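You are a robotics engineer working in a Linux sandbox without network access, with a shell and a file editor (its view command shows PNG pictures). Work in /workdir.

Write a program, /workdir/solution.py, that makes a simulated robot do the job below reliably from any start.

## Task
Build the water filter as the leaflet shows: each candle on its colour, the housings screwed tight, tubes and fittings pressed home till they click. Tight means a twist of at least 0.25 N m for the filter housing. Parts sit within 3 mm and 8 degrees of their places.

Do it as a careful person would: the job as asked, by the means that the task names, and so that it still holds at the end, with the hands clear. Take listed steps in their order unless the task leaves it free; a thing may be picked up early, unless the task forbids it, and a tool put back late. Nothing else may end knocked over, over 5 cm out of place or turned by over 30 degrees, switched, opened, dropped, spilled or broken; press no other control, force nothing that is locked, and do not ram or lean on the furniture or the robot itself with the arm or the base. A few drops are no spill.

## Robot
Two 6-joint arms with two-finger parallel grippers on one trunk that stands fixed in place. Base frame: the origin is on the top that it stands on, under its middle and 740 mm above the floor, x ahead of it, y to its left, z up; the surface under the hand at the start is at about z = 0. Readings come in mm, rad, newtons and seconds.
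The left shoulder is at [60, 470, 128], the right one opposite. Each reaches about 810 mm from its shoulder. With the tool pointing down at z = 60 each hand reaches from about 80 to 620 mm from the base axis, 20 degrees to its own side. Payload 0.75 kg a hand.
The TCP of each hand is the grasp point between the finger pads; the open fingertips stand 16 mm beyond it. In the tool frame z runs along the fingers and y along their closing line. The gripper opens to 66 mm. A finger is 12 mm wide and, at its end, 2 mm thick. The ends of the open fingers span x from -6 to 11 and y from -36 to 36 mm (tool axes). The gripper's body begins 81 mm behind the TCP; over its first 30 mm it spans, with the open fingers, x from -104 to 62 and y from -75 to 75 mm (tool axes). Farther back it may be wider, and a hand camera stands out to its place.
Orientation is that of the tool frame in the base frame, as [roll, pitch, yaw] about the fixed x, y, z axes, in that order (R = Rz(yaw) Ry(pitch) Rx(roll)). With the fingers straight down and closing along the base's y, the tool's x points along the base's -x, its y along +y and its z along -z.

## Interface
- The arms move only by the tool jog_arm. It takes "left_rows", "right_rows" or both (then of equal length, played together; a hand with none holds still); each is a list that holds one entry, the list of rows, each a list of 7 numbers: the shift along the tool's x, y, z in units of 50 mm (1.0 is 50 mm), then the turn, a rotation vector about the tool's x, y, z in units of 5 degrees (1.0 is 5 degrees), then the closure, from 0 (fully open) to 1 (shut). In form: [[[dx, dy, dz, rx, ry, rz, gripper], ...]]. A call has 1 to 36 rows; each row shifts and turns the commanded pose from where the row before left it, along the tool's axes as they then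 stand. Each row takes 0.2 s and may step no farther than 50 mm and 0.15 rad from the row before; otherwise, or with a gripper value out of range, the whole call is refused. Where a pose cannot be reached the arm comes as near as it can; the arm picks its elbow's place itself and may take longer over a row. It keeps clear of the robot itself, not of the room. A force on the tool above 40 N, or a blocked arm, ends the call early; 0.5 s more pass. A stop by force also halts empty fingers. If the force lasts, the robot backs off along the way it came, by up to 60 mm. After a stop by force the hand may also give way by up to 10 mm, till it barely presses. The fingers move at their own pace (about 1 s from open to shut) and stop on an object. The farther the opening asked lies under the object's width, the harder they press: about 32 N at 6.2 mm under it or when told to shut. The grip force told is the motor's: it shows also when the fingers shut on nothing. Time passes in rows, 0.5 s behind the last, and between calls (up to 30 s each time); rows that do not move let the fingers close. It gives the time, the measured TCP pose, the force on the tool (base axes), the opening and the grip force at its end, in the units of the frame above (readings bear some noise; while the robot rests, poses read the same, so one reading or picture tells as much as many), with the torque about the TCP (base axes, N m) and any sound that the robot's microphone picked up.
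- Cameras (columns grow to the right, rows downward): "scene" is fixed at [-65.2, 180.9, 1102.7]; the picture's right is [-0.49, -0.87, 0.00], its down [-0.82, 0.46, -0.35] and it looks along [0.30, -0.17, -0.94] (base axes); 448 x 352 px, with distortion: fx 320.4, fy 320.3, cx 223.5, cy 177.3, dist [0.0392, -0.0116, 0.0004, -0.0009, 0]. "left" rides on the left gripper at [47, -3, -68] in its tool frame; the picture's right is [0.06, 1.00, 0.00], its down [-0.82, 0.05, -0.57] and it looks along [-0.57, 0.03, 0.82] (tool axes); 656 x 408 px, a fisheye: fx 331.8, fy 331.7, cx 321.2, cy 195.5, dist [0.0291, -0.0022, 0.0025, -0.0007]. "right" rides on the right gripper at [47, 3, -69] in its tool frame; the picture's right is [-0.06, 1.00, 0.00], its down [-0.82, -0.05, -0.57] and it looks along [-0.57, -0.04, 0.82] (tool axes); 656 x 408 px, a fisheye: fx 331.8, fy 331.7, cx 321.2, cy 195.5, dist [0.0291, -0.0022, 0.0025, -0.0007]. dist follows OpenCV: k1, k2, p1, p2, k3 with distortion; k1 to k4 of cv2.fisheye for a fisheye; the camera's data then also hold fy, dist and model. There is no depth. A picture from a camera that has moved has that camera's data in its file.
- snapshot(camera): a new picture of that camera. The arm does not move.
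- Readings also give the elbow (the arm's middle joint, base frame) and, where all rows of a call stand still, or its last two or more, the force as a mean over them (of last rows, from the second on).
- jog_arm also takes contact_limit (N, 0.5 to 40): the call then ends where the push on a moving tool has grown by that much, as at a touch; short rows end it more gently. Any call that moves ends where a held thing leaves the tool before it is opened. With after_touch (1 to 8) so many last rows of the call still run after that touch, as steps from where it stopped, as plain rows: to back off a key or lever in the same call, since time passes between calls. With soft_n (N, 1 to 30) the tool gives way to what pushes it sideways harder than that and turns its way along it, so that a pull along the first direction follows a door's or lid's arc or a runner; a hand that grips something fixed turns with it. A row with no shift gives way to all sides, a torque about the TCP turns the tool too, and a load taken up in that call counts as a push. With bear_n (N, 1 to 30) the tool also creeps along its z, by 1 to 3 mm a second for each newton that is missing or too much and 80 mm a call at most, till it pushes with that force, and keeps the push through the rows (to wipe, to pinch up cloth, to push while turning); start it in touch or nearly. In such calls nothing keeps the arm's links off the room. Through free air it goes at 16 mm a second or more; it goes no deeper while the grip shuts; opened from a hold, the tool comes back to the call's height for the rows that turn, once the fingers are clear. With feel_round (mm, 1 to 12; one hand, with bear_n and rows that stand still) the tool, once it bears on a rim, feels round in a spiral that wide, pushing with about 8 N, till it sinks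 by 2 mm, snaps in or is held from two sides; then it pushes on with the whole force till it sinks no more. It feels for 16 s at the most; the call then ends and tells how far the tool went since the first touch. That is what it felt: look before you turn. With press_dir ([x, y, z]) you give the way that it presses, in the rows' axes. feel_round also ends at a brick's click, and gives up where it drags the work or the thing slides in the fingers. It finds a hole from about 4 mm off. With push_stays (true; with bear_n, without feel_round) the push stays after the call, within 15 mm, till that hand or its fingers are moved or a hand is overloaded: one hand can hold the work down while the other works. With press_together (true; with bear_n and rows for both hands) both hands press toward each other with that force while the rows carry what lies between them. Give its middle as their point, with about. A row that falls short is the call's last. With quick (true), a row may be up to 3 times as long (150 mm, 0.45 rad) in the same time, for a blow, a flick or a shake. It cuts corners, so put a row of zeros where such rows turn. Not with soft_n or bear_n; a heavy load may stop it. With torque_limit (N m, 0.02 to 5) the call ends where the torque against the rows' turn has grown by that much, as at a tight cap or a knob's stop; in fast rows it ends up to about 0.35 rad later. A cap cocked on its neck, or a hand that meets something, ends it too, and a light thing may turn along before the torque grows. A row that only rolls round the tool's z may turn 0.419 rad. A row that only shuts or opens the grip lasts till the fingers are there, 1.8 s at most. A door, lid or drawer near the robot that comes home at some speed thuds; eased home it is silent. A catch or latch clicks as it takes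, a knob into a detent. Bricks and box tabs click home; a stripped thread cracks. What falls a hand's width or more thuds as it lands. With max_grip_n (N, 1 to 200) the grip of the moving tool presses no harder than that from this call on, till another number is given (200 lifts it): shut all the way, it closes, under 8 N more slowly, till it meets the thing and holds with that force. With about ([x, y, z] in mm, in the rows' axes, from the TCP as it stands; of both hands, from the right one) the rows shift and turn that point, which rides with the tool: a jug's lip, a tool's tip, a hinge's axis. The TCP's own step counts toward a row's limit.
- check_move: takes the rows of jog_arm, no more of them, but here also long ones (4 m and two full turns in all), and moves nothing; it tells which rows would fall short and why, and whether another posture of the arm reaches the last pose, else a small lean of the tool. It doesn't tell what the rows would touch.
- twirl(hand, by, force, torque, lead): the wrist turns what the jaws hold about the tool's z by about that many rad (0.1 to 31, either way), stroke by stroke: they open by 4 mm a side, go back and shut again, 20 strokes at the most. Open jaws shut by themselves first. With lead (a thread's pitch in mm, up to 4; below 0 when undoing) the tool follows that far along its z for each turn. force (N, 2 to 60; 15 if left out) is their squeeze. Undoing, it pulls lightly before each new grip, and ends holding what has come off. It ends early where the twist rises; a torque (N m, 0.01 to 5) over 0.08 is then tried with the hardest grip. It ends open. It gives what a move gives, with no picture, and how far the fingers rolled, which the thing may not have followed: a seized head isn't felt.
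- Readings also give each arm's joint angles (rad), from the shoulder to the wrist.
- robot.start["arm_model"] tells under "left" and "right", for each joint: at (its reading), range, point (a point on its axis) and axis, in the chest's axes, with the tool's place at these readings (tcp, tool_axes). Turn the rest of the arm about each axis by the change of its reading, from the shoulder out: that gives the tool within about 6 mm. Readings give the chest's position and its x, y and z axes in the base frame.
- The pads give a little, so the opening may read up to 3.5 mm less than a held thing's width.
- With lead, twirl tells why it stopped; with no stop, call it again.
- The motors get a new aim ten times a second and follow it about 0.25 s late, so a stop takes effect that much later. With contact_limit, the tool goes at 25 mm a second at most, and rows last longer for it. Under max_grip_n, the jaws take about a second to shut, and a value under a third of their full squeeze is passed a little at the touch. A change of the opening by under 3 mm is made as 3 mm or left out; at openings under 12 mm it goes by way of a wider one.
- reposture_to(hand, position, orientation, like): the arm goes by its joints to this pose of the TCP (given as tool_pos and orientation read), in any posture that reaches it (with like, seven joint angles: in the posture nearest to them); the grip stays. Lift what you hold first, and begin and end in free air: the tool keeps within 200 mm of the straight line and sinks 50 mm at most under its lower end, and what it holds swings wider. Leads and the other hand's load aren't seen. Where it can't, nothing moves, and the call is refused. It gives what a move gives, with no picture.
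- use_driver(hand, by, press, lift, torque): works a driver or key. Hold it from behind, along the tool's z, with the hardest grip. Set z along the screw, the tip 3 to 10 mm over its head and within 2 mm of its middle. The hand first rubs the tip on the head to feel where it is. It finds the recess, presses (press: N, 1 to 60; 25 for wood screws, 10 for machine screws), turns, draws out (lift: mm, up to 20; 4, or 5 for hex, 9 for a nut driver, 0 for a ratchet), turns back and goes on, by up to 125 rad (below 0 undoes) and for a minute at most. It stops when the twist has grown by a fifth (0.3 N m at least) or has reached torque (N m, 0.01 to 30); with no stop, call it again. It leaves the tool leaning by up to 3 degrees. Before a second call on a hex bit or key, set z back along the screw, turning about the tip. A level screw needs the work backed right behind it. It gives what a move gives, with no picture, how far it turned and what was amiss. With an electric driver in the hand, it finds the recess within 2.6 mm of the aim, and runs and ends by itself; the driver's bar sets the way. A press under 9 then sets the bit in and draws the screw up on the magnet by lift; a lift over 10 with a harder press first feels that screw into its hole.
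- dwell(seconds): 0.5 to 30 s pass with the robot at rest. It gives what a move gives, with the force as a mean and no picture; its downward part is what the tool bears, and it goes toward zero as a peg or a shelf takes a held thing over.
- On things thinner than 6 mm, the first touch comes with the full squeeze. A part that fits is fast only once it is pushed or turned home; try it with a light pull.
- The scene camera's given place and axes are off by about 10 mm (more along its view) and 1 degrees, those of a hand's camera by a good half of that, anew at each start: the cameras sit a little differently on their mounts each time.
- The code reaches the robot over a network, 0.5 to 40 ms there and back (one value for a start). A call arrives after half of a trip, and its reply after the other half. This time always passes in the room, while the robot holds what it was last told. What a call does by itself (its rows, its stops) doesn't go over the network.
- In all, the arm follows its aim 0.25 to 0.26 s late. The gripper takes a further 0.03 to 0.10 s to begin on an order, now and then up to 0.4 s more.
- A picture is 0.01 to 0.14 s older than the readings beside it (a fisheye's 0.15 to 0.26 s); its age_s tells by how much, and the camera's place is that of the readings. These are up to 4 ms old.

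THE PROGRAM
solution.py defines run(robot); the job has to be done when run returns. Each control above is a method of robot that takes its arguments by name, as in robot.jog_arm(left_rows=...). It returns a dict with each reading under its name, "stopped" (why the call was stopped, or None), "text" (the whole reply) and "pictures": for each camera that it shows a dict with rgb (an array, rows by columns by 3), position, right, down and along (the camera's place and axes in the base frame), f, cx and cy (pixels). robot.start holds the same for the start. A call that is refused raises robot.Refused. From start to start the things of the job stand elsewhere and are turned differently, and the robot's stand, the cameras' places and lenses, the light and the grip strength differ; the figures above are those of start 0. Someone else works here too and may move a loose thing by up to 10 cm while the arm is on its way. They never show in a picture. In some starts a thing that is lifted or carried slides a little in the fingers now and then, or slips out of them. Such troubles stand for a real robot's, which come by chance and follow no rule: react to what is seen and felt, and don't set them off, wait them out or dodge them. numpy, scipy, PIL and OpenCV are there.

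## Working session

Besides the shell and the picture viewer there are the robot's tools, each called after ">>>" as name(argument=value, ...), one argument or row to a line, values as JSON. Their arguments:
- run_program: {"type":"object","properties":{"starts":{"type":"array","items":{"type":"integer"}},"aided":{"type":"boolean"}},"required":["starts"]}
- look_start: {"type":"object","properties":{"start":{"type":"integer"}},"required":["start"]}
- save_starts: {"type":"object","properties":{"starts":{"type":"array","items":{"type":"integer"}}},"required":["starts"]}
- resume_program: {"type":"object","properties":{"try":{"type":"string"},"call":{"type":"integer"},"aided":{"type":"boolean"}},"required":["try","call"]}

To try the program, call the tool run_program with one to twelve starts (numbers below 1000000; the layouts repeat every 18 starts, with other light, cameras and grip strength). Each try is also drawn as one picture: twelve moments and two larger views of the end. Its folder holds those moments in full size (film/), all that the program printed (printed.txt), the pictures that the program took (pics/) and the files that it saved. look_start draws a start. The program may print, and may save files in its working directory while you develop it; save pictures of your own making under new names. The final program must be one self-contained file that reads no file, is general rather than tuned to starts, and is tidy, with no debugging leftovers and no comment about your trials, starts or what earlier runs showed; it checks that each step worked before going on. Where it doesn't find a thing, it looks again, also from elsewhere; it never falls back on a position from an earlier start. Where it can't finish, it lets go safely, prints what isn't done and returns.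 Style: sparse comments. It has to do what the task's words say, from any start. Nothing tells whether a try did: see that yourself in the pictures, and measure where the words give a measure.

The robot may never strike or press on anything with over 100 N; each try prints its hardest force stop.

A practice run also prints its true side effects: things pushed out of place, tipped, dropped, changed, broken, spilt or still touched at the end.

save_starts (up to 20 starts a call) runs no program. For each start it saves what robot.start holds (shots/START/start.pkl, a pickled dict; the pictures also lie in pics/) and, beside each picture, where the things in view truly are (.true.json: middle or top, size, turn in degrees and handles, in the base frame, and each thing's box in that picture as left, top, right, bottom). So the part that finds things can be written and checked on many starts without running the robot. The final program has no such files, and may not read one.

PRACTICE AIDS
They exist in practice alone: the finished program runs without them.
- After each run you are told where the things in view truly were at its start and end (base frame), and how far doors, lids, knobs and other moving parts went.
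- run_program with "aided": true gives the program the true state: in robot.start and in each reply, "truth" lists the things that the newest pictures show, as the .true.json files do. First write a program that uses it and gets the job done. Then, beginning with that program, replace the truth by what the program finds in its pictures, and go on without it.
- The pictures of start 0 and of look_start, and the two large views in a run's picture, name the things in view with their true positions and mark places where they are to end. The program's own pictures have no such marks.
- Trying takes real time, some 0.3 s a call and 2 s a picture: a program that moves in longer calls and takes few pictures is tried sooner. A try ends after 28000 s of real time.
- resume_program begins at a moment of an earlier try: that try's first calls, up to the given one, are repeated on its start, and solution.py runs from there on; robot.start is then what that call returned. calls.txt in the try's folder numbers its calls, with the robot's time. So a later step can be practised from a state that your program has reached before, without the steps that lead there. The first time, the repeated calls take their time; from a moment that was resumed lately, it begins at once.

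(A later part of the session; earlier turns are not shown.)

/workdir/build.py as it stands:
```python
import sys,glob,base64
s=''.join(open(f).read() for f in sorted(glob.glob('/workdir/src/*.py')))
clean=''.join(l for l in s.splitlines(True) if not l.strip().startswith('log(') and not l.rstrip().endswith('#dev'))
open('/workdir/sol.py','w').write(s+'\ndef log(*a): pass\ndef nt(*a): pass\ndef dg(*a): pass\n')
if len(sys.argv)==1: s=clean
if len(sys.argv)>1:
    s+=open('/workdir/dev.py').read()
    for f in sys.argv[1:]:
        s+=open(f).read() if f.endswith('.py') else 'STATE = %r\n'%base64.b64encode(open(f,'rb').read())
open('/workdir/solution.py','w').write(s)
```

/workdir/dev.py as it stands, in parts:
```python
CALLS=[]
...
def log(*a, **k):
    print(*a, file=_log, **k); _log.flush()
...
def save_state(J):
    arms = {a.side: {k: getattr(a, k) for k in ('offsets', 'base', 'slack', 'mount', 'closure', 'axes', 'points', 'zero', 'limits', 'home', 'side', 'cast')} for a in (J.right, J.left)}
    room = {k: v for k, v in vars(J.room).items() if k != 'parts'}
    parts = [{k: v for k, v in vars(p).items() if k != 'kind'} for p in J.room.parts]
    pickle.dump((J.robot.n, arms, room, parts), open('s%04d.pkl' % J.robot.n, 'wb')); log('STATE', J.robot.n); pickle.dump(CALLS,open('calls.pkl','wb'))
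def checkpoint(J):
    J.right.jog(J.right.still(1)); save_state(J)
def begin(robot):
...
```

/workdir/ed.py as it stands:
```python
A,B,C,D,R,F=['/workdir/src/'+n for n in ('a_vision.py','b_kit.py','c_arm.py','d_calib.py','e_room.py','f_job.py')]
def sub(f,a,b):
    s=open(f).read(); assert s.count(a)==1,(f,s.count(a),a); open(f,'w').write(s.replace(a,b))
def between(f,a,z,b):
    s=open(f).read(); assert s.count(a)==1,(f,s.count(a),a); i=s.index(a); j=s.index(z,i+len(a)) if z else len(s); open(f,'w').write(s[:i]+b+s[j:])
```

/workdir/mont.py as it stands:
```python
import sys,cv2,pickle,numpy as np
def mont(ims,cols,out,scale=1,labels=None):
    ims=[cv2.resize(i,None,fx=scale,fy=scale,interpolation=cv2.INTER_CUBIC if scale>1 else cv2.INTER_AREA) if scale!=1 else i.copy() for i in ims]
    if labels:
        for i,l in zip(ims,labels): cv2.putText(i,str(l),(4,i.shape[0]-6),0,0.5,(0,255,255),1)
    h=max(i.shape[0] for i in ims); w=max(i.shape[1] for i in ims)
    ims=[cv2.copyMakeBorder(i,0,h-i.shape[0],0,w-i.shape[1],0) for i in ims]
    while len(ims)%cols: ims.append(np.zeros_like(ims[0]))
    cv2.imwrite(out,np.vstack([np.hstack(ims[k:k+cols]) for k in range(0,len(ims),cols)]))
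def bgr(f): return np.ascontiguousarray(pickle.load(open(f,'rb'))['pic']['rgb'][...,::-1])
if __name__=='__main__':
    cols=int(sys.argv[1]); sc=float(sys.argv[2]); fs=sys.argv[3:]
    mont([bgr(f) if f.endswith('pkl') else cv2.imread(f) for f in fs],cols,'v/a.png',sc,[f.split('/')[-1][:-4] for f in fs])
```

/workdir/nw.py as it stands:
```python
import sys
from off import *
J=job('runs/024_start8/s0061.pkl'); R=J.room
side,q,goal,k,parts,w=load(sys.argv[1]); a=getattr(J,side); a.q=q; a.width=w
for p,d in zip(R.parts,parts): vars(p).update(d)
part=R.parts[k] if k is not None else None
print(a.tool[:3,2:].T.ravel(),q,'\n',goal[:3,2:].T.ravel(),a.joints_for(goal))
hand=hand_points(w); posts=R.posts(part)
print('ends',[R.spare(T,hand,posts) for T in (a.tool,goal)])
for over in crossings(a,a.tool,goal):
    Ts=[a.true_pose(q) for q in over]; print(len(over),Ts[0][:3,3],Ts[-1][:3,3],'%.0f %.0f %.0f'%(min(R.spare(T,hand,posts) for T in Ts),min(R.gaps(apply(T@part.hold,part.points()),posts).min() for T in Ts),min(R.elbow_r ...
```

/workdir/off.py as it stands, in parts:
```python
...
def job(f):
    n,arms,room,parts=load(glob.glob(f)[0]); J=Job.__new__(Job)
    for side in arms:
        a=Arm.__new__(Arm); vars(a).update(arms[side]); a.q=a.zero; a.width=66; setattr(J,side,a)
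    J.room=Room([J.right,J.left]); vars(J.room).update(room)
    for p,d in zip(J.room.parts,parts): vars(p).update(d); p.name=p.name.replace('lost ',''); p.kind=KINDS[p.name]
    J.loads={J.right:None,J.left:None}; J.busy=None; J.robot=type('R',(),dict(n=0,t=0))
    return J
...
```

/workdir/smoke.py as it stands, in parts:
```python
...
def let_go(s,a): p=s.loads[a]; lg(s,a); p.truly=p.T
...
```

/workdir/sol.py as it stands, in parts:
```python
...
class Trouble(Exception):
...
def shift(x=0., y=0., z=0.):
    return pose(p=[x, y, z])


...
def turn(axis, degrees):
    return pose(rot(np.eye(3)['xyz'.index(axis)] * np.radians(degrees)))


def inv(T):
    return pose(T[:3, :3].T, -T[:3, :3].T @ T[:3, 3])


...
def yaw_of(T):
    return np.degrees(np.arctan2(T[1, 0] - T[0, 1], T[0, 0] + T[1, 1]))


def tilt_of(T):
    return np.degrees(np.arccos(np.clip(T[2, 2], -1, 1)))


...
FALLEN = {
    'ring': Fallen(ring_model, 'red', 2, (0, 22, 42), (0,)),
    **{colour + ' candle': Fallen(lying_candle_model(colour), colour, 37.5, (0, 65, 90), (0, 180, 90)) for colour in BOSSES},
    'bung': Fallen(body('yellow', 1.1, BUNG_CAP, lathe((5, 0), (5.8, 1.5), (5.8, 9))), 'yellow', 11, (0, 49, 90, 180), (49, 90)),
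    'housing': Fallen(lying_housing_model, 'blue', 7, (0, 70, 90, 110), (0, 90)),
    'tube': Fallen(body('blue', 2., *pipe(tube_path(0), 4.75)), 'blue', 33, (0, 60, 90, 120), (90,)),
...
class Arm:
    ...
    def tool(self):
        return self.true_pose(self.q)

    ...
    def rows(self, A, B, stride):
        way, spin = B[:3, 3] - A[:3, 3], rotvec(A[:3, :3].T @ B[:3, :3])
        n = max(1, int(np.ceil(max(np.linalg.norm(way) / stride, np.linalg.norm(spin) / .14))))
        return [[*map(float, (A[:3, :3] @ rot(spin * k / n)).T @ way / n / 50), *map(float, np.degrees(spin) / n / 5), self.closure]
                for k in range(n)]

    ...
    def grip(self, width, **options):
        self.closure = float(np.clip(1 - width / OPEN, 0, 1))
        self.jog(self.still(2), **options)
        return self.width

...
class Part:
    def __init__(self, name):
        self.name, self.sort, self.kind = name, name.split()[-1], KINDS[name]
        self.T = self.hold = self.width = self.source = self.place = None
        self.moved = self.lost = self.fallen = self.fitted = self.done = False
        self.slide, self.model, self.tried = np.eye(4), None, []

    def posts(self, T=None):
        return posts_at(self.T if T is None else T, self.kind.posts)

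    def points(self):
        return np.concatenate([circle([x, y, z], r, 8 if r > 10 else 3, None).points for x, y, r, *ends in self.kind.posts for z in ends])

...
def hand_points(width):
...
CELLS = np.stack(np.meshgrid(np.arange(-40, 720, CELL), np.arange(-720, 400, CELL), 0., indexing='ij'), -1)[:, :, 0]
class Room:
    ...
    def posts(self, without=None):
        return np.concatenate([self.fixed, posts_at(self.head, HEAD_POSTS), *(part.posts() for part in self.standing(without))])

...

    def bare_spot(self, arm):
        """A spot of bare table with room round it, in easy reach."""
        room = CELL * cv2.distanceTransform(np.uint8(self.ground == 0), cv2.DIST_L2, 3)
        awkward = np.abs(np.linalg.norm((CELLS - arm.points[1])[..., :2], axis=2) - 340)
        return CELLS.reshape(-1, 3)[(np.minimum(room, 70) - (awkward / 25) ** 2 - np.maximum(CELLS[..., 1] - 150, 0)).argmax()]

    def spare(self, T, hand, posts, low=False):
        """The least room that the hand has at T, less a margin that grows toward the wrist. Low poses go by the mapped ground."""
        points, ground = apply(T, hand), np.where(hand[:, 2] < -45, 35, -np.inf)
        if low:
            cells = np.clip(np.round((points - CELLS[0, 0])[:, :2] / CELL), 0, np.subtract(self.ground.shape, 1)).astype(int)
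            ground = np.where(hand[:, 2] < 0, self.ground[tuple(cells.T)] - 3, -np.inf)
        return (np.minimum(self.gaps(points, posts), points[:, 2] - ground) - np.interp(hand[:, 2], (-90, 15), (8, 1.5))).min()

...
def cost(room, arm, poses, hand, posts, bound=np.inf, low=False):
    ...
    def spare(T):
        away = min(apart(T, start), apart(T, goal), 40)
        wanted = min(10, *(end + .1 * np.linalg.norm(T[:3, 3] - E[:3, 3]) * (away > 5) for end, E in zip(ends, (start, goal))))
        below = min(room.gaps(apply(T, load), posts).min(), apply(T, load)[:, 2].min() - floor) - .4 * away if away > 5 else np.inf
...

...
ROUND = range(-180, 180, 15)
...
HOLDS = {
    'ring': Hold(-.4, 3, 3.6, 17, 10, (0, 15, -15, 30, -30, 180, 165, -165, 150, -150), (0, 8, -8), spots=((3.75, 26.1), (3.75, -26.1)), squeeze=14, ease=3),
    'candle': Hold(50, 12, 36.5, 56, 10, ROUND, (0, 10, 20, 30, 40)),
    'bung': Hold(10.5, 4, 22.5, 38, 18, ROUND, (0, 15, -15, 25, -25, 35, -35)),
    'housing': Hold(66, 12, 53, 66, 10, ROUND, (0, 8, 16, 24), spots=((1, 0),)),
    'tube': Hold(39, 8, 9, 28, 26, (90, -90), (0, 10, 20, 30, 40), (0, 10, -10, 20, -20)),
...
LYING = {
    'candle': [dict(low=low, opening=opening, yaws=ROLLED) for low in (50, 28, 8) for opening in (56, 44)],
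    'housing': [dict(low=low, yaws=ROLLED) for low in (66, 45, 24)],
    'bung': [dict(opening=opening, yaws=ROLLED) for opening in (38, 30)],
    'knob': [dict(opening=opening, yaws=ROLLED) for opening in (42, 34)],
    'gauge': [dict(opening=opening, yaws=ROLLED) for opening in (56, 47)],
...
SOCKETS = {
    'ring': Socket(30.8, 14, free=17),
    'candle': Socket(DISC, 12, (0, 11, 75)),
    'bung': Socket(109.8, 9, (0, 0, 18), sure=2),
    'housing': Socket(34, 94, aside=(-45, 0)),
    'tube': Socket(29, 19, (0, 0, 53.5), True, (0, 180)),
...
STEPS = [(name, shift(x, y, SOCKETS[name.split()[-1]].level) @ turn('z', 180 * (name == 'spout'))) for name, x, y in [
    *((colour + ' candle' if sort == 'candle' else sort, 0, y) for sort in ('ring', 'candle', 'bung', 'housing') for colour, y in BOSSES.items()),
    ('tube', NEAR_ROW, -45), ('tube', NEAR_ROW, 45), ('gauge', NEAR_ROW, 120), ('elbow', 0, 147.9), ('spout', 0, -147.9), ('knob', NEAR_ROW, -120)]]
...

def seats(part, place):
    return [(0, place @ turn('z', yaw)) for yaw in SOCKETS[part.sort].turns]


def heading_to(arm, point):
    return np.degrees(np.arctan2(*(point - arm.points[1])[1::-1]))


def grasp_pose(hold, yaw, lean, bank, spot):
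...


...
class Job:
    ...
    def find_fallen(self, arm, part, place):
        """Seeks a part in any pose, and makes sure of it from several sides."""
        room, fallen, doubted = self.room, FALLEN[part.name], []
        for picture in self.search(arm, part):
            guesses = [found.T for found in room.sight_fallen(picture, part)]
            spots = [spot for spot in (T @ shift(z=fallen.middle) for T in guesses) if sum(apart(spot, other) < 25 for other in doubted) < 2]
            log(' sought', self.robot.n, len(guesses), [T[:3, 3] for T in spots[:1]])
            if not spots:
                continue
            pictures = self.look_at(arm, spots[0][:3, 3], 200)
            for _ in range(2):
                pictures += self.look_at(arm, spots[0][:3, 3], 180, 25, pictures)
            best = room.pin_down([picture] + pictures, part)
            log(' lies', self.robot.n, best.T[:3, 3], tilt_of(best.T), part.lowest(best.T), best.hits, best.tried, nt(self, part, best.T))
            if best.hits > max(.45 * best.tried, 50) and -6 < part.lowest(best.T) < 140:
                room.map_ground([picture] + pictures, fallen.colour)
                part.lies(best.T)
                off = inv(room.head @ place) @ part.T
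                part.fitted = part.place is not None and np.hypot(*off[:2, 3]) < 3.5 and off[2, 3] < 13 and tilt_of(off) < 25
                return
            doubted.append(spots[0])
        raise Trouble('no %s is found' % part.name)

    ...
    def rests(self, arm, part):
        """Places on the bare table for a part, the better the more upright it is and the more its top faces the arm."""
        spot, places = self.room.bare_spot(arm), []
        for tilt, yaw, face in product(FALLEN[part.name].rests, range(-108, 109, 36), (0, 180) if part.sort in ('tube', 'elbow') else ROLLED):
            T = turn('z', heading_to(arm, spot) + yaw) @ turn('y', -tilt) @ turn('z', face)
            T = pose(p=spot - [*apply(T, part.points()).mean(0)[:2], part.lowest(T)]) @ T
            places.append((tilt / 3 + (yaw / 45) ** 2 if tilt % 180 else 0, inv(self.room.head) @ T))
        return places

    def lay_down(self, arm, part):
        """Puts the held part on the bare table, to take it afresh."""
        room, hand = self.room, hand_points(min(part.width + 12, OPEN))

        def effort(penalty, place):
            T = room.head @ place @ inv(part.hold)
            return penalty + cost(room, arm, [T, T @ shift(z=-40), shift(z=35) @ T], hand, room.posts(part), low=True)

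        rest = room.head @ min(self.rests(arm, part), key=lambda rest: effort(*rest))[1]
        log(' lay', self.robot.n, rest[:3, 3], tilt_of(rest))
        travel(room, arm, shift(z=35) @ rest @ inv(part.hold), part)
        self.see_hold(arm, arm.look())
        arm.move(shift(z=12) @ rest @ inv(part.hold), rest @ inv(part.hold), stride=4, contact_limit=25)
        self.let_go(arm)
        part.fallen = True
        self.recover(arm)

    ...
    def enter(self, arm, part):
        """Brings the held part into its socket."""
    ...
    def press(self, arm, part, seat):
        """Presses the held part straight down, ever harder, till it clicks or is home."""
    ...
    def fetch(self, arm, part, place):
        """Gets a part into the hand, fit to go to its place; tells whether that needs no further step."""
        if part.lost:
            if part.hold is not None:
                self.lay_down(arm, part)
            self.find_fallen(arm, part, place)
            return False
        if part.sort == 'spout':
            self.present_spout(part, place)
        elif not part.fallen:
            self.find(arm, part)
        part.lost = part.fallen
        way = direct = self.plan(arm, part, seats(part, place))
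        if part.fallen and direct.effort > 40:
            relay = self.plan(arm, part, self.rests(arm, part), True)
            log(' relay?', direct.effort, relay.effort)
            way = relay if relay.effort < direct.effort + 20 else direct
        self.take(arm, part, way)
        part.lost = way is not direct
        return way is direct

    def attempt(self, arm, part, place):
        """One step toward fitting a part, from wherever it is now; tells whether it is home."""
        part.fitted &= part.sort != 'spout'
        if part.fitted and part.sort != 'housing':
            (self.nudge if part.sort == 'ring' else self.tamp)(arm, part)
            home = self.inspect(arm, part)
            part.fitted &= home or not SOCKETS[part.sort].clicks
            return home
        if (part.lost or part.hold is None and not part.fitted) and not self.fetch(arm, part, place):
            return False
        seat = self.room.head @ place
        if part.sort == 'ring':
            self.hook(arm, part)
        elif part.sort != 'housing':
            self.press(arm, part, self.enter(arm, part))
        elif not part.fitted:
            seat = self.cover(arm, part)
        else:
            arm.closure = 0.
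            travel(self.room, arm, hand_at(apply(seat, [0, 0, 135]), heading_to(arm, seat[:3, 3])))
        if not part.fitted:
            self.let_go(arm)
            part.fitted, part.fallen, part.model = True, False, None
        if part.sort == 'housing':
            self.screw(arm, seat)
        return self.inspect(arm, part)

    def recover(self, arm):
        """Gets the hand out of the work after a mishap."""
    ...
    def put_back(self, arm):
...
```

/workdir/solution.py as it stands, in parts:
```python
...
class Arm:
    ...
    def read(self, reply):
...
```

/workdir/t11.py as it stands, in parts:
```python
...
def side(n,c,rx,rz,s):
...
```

```bash
cd /workdir && cat > e1.py <<'E'
from ed import *
sub(R,"""        awkward = np.abs(np.linalg.norm((CELLS - arm.points[1])[..., :2], axis=2) - 340)
        return CELLS.reshape(-1, 3)[(np.minimum(room, 70) - (awkward / 25) ** 2 - np.maximum(CELLS[..., 1] - 150, 0)).argmax()]
""","""        awkward = ((np.linalg.norm((CELLS - arm.points[1])[..., :2], axis=2) - 350) / 25) ** 2
        outside = np.abs(CELLS - np.clip(CELLS, (150, -480, 0), (450, 150, 0))).sum(2)
        return CELLS.reshape(-1, 3)[(np.minimum(room, 60) - awkward - outside / 2).argmax()]
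""")
E
python3 e1.py; cat > exp_drop.py <<'E'
import random
_travel=travel; DROPPED=set(); SHARE=.5
def travel(room,arm,goal,part=None):
    if part is None or part in DROPPED or sys._getframe(1).f_code.co_name not in('hook','enter','cover'): return _travel(room,arm,goal,part)
    DROPPED.add(part)
    if part.name not in FALLEN or random.random()>CHANCE.get(part.sort,0): return _travel(room,arm,goal,part)
    jog=arm.jog
    def cut(rows,**o):
        k=random.randint(1,max(len(rows)-2,1)); return jog(rows[:k]+[r[:6]+[max(0.,1-(part.width+14)/66)] for r in rows[k:k+3]]+[[0.]*6+[max(0.,1-(part.width+14)/66)]]*2,**o)
    arm.jog=cut
    try: _travel(room,arm,goal,part)
    except Trouble: pass
    finally: del arm.jog
    arm.slack=np.zeros(6); log(' FORCED DROP',arm.robot.n,(arm.tool@part.hold)[:3,3]); arm.grip(0)
    raise Trouble('dropped')
CHANCE=dict(ring=.3,candle=.4,bung=.4,housing=.4,tube=.5,gauge=.7,elbow=.7,knob=.8)
E
cat > exp.py <<'E'
def run(robot):
    J=begin(robot); t0=time.time()
    def guard(f,*a):
        try: f(*a)
        except Exception as e:
            log('FAILED',f.__name__,a[:1],e if isinstance(e,Trouble) else traceback.format_exc())
            try:
                arm=J.busy; J.recover(arm); J.put_back(arm)
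            except Exception:
                log(traceback.format_exc())
                if J.loads[arm]: J.let_go(arm)
            return True
    ps=J.persist
    def persist(step,f,n=5):
        n0=J.robot.n
        def limited():
            if J.robot.n>n0+260: raise RuntimeError('too long')
            return step()
        try: ps(limited,f,n)
        except RuntimeError: raise Trouble(f)
    J.persist=persist
    n=sum(p.done for p in J.room.parts)
    for k,(name,place) in enumerate(STEPS):
        if k<n or J.robot.n>2300: continue
        guard(J.clear_way,name,place)
        if guard(J.install,name,place):
            p=max((p for p in J.room.parts if p.name==name and not p.done),key=lambda p:len(p.tried)+p.lost); p.done=True
            if name=='housing' and not p.fitted: J.room.parts.remove(p)
        checkpoint(J)
    guard(J.finish); log('END',J.robot.n,J.robot.t); pickle.dump(CALLS,open('calls.pkl','wb'))
E
sed -i "s/if k != 'kind'} for p in J.room.parts/if k not in ('kind', 'model')} for p in J.room.parts/" dev.py
python3 build.py exp.py exp_drop.py; export OMP_NUM_THREADS=1 && (timeout 550 python3 smoke.py 1 0.02 9 1 > a.txt 2>&1 & timeout 550 python3 smoke.py 2 0.04 12 1 > b.txt 2>&1; wait); tail -c 1500 a.txt; tail -c 1000 b.txt
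```

```text
===== housing 0 |  plan right 1 |  TROUBLE 7 drop |  plan right 16 | ===== housing 62 |  plan right 0 |  TROUBLE 69 drop |  relay? inf 50 |  plan right 50 |  plan right 14 |  TROUBLE 89 there is no clear way for the right arm |  plan right 26 | ===== housing 124 |  plan right 0 |  TROUBLE 131 drop |  relay? inf 49 |  plan right 49 |  plan right 14 |  TROUBLE 151 there is no clear way for the right arm |  plan right 25 |  TROUBLE 158 there is no clear way for the right arm |  plan right 26 | ===== tube 227 |  plan right 6 |  TROUBLE 234 drop |  relay? inf 48 |  plan right 48 |  plan right 33 | ===== tube 273 |  plan right 3 |  TROUBLE 280 drop |  plan right 23 |  plan right 2 |  TROUBLE 331 the head is not where it was |  plan right 7 |  TROUBLE 357 the tube has missed its socket |  TROUBLE 367 the tube has missed its socket |  TROUBLE 377 the tube has missed its socket | ===== gauge 389 |  plan left 3 |  TROUBLE 397 drop |  plan right 4 |  plan left 3 |  plan left 7 |  plan right 7 | ===== elbow 464 |  plan left 4 |  TROUBLE 471 drop |  relay? inf 247 |  plan left 247 |  relay? 52 44 |  plan left 44 |  relay? 52 45 |  plan left 45 |  relay? 84 44 |  plan left 44 |  relay? 84 44 |  plan left 44 |  relay? 84 45 |  plan left 45 | Stopped: the elbow could not be fitted. Not fitted: elbow, spout, knob.
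Counter({'track': 54, 'see_hold': 39, 'see_head': 32, 'inspect': 13, 'find_head_again': 1, 'confirm': 1})
===== tube 0 |  plan right 6 |  TROUBLE 2 the tube is not where it was |  plan right 8 |  TROUBLE 12 drop |  relay? inf 55 |  plan left 55 |  relay? inf 52 |  plan left 52 |  relay? inf 51 |  plan left 51 |  relay? inf 58 |  plan left 58 |  relay? inf 50 |  plan left 50 |  relay? inf 65 |  plan left 65 | Stopped: the tube could not be fitted. Not fitted: tube, tube, gauge, elbow, spout, knob.
Counter({'track': 15, 'see_hold': 5})
```

```bash
cd /workdir && cat > e1.py <<'E'
from ed import *
sub(R,"def bare_spot(self, arm):","def bare_spot(self, arms):")
sub(R,"awkward = ((np.linalg.norm((CELLS - arm.points[1])[..., :2], axis=2) - 350) / 25) ** 2","awkward = np.max([((np.linalg.norm((CELLS - arm.points[1])[..., :2], axis=2) - 350) / 25) ** 2 for arm in arms], 0)")
sub(F,"""the more its top faces the arm.\"\"\"
        spot, places = self.room.bare_spot(arm), []
""","""the more its top faces the arm that will fit it.\"\"\"
        fitter = self.right if self.loads[self.right] in (None, part) else self.left
        spot, places = self.room.bare_spot({arm, fitter}), []
""")
sub(F,"T = turn('z', heading_to(arm, spot) + yaw)","T = turn('z', heading_to(fitter, spot) + yaw)")
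sub(F,"if part.fallen and direct.effort > 40:","if part.fallen and direct.effort > 40 + 50 * part.relays:")
sub(F,"""        part.fallen = True
        self.recover(arm)""","""        part.fallen, part.relays, part.tried = True, part.relays + 1, []
        self.recover(arm)""")
sub(R,"self.slide, self.model, self.tried = np.eye(4), None, []","self.slide, self.model, self.tried, self.relays = np.eye(4), None, [], 0")
E
python3 e1.py; python3 build.py exp.py exp_drop.py; export OMP_NUM_THREADS=1; python3 nw.py noway1.pkl | head -12;  timeout 550 python3 smoke.py 2 0.02 12 1 > b.txt 2>&1; tail -c 1500 b.txt
```

```text
[   0.04    0.25   -0.97  158.02 -143.51  115.97] [ 1.26 -0.15  2.15  0.05  0.9  -0.24] 
 [   0.39    0.69   -0.61  134.69 -154.61   61.13] [ 1.59 -0.16  2.72 -2.07  0.5   2.01]
ends [np.float64(68.24606692971898), np.float64(12.800695753591897)]
===== tube 0 |  plan right 6 |  TROUBLE 7 drop |  plan right 7 |  TROUBLE 29 the tube has missed its socket |  TROUBLE 40 the tube has missed its socket |  TROUBLE 44 the head is not where it was |  TROUBLE 56 the tube has missed its socket | ===== tube 69 |  plan right 3 |  TROUBLE 76 drop |  plan right 21 |  plan right 2 | ===== gauge 134 |  plan left 3 |  TROUBLE 142 drop |  plan right 7 |  plan left 7 |  plan right 7 | ===== elbow 184 |  plan left 4 |  TROUBLE 191 drop |  relay? inf 47 |  plan left 47 |  relay? inf 44 |  plan left 44 |  relay? inf 44 |  plan left 44 |  relay? inf 44 |  plan left 44 |  relay? inf 44 |  plan left 44 |  relay? inf 44 |  plan left 44 | Stopped: the elbow could not be fitted. Not fitted: elbow, spout, knob.
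Counter({'track': 32, 'see_hold': 27, 'see_head': 13, 'inspect': 3, 'find_head_again': 1, 'confirm': 1})Traceback (most recent call last):
  File "/workdir/nw.py", line 11, in <module>
    Ts=[a.true_pose(q) for q in over]; print(len(over),Ts[0][:3,3],Ts[-1][:3,3],'%.0f %.0f %.0f'%(min(R.spare(T,hand,posts) for T in Ts),min(R.gaps(apply(T@part.hold,part.points()),posts).min() for T in Ts),min(R.elbow_room(a,q) for q in over)))
                                                                                                                                         ~~~^^^^^^^^^^^^^^^^^^^^^^^^^^^^^^^^^^^^^^^^^^^^^^^^^^^^^^^^^^^^^^^^^^
  File "/workdir/nw.py", line 11, in <genexpr>
    Ts=[a.true_pose(q) for q in over]; print(len(over),Ts[0][:3,3],Ts[-1][:3,3],'%.0f %.0f %.0f'%(min(R.spare(T,hand,posts) for T in Ts),min(R.gaps(apply(T@part.hold,part.points()),posts).min() for T in Ts),min(R.elbow_room(a,q) for q in over)))
                                                                                                                                                            ^^^^^^^^^
AttributeError: 'NoneType' object has no attribute 'hold'
```

```bash
cd /workdir && cat > t14.py <<'E'
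from off import *
for s in (37,38,39,40,43,44):
    J=job(sorted(glob.glob('runs/028_start%d/s[0-9]*.pkl'%s))[-4]); R=J.room; part=next(p for p in R.parts if p.name=='elbow'); place=dict(STEPS)['elbow']; posts=R.posts(part); out=[]
    for a in (J.left,J.right):
      for ch in LYING['elbow']:
        h=HOLDS['elbow']._replace(**ch)
        for lean in (35,45,-35,-45):
            B=R.head@place@grasp_pose(h,h.yaws[0],lean,0,h.spots[0]); c=cost(R,a,[B,B@shift(z=-40),shift(z=37)@B],hand_points(40),posts)
            if c<1e9: out.append('%s%d/%d:%.0f(%.0f)'%(a.side[0],h.yaws[0],lean,c,R.spare(B,hand_points(40),posts)))
    print(s,R.head[:2,3].round(),round(yaw_of(R.head)),*out)
E
OMP_NUM_THREADS=1 python3 t14.py
```

```text
37 [ 280. -172.] 4 l0/35:138(-12) l0/45:99(-7) l180/-35:137(-9) l180/-45:56(-3) r0/35:138(-12) r0/45:99(-7) r0/-35:146(-9) r180/35:149(-12) r180/-35:137(-9) r180/-45:56(-3)
38 [ 297. -165.] 2 l0/35:143(-12) l0/45:103(-7) l180/-35:142(-9) l180/-45:49(-3) r0/35:143(-12) r0/45:103(-7) r180/-35:142(-9) r180/-45:49(-3)
39 [ 278. -210.] -1 l0/35:144(-12) l0/45:104(-7) l180/-35:144(-9) l180/-45:51(-3) r0/35:142(-12) r0/45:104(-7) r0/-35:144(-9) r0/-45:56(-3) r180/35:148(-12) r180/45:111(-7) r180/-35:141(-9) r180/-45:49(-3)
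40 [ 302. -172.] 0 l0/35:144(-12) l0/45:104(-7) l180/-35:143(-9) l180/-45:51(-3) r0/35:143(-12) r0/45:104(-7) r180/-35:143(-9) r180/-45:51(-3)
43 [ 314. -186.] -1 l0/35:139(-12) l0/45:100(-7) l180/-35:138(-9) l180/-45:51(-3) r0/35:138(-12) r0/45:100(-7) r180/-35:137(-9) r180/-45:50(-3)
44 [ 311. -192.] -2 l0/35:145(-12) l0/45:106(-7) l180/-35:145(-9) l180/-45:53(-3) r0/35:144(-12) r0/45:105(-7) r180/-35:144(-9) r180/-45:52(-3)
```

```bash
cd /workdir && cat > e1.py <<'E'
from ed import *
between(F,"def seats(","def heading_to",'''def faces_right(part, off):
    return any(abs(yaw_of(turn('z', yaw) @ off)) < 8 for yaw in SOCKETS[part.sort].turns) or part.sort == 'gauge'


def seats(part, place):
    """The turns in which a part may enter its socket. One that lies can be stood there askew, to be turned afterwards."""
    turns = [turn('z', yaw) for yaw in (ROUND if part.model and part.sort != 'tube' else SOCKETS[part.sort].turns)]
    return [(0 if faces_right(part, T) else 20, place @ T) for T in turns]


''')
sub(F,"""                part.fitted = part.place is not None and np.hypot(*off[:2, 3]) < 3.5 and off[2, 3] < 13 and tilt_of(off) < 25
""","""                part.fitted = np.hypot(*off[:2, 3]) < 3.5 and off[2, 3] < 13 and tilt_of(off) < 25 and faces_right(part, off)
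                part.place = place @ turn('z', yaw_of(off))
""")
sub(F,"""            self.press(arm, part, self.enter(arm, part))
""","""            seat = self.enter(arm, part)
            if not faces_right(part, inv(place) @ part.place):
                self.let_go(arm)
                part.lost = True
                self.recover(arm)
                return False
            self.press(arm, part, seat)
""")
E
python3 e1.py; python3 build.py exp.py exp_drop.py; export OMP_NUM_THREADS=1; (timeout 550 python3 smoke.py 2 0.0 15 1 > b.txt 2>&1 &  timeout 550 python3 smoke.py 3 0.0 14 1 > a.txt 2>&1; wait); tail -c 700 b.txt a.txt
```

```text
==> b.txt <==
 plan left 7 |  plan right 7 | ===== elbow 17 |  plan left 4 |  TROUBLE 24 drop |  relay? inf 58 |  plan left 58 |  plan left 35 |  relay? 218 inf |  plan left 218 |  TROUBLE 80 the elbow has missed its socket | ===== spout 93 | ===== knob 107 |  plan right 3 |  TROUBLE 114 drop |  relay? inf 52 |  plan right 52 |  plan right 28 | The water filter is built.
Counter({'track': 18, 'see_hold': 13, 'see_head': 5, 'confirm': 1})

==> a.txt <==
===== gauge 0 |  plan left 3 |  TROUBLE 7 drop |  plan right 11 |  plan right 5 |  plan left 7 |  plan right 7 | ===== elbow 75 |  plan left 4 |  TROUBLE 82 drop |  relay? inf 49 |  plan left 49 |  plan left 34 |  relay? inf inf |  TROUBLE 124 the elbow cannot be reached |  relay? inf inf |  TROUBLE 131 the elbow cannot be reached |  relay? inf inf |  TROUBLE 138 the elbow cannot be reached |  relay? inf inf |  TROUBLE 145 the elbow cannot be reached | Stopped: the elbow could not be fitted. Not fitted: elbow, spout, knob.
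Counter({'track': 16, 'see_hold': 8, 'see_head': 6, 'inspect': 2, 'confirm': 1})
```

```bash
cd /workdir && cat > e1.py <<'E'
from ed import *
sub(F,"""    turns = [turn('z', yaw) for yaw in (ROUND if part.model and part.sort != 'tube' else SOCKETS[part.sort].turns)]
""","""    more = {'gauge': ROUND, 'elbow': (45, -45, 135, -135)}.get(part.sort, ()) if part.model else ()
    turns = [turn('z', yaw) for yaw in (*SOCKETS[part.sort].turns, *more)]
""")
E
python3 e1.py; python3 build.py exp.py exp_drop.py; export OMP_NUM_THREADS=1; (timeout 550 python3 smoke.py 2 0.0 15 1 > b.txt 2>&1 &  timeout 550 python3 smoke.py 3 0.0 14 1 > a.txt 2>&1; wait); tail -c 700 b.txt a.txt
```

```text
==> b.txt <==
 plan left 7 |  plan right 7 | ===== elbow 17 |  plan left 4 |  TROUBLE 24 drop |  relay? inf 58 |  plan left 58 |  plan left 38 |  relay? inf inf |  TROUBLE 66 the elbow cannot be reached |  relay? inf inf |  TROUBLE 73 the elbow cannot be reached |  relay? inf inf |  TROUBLE 80 the elbow cannot be reached |  relay? inf inf |  TROUBLE 87 the elbow cannot be reached | Stopped: the elbow could not be fitted. Not fitted: elbow, spout, knob.
Counter({'track': 10, 'see_hold': 3, 'confirm': 1, 'see_head': 1})

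==> a.txt <==
 11 |  plan right 5 |  plan left 7 |  plan right 7 | ===== elbow 75 |  plan left 4 |  TROUBLE 82 drop |  relay? inf 49 |  plan left 49 |  plan left 35 |  plan left 15 |  TROUBLE 138 the elbow has missed its socket |  TROUBLE 149 the elbow has missed its socket |  TROUBLE 160 the elbow has missed its socket |  TROUBLE 171 the elbow has missed its socket |  TROUBLE 182 the elbow has missed its socket |  TROUBLE 193 the elbow has missed its socket |  TROUBLE 204 the elbow has missed its socket |  TROUBLE 215 the elbow has missed its socket | Stopped: the elbow could not be fitted. Not fitted: elbow, spout, knob.
Counter({'see_hold': 32, 'track': 18, 'see_head': 14, 'inspect': 2, 'confirm': 1})
```

```bash
cd /workdir && cat > e1.py <<'E'
from ed import *
sub(F,".get(part.sort, ()) if part.model else ()",".get(part.sort, ()) if part.fallen else ()")
sub(F,"(0 if faces_right(part, T) else 20, place @ T)","(0 if faces_right(part, T) else 20 + abs(yaw_of(T)) / 4, place @ T)")
sub(F,"One that lies can be stood there askew","A fallen elbow can be stood there askew")
E
python3 e1.py; python3 build.py exp.py exp_drop.py; export OMP_NUM_THREADS=1; timeout 550 python3 smoke.py 2 0.0 15 1 2>&1 | tail -c 500; python3 -c "import ast;ast.parse(open('solution.py').read())"; cp -r src src_029
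```

```text
 plan left 7 |  plan right 7 | ===== elbow 17 |  plan left 4 |  TROUBLE 24 drop |  relay? inf 58 |  plan left 58 |  plan left 50 |  plan left 8 |  TROUBLE 80 the elbow has missed its socket | ===== spout 93 | ===== knob 107 |  plan right 3 |  TROUBLE 114 drop |  relay? inf 52 |  plan right 52 |  plan right 28 | The water filter is built.
Counter({'track': 18, 'see_hold': 13, 'see_head': 5, 'confirm': 1})
```

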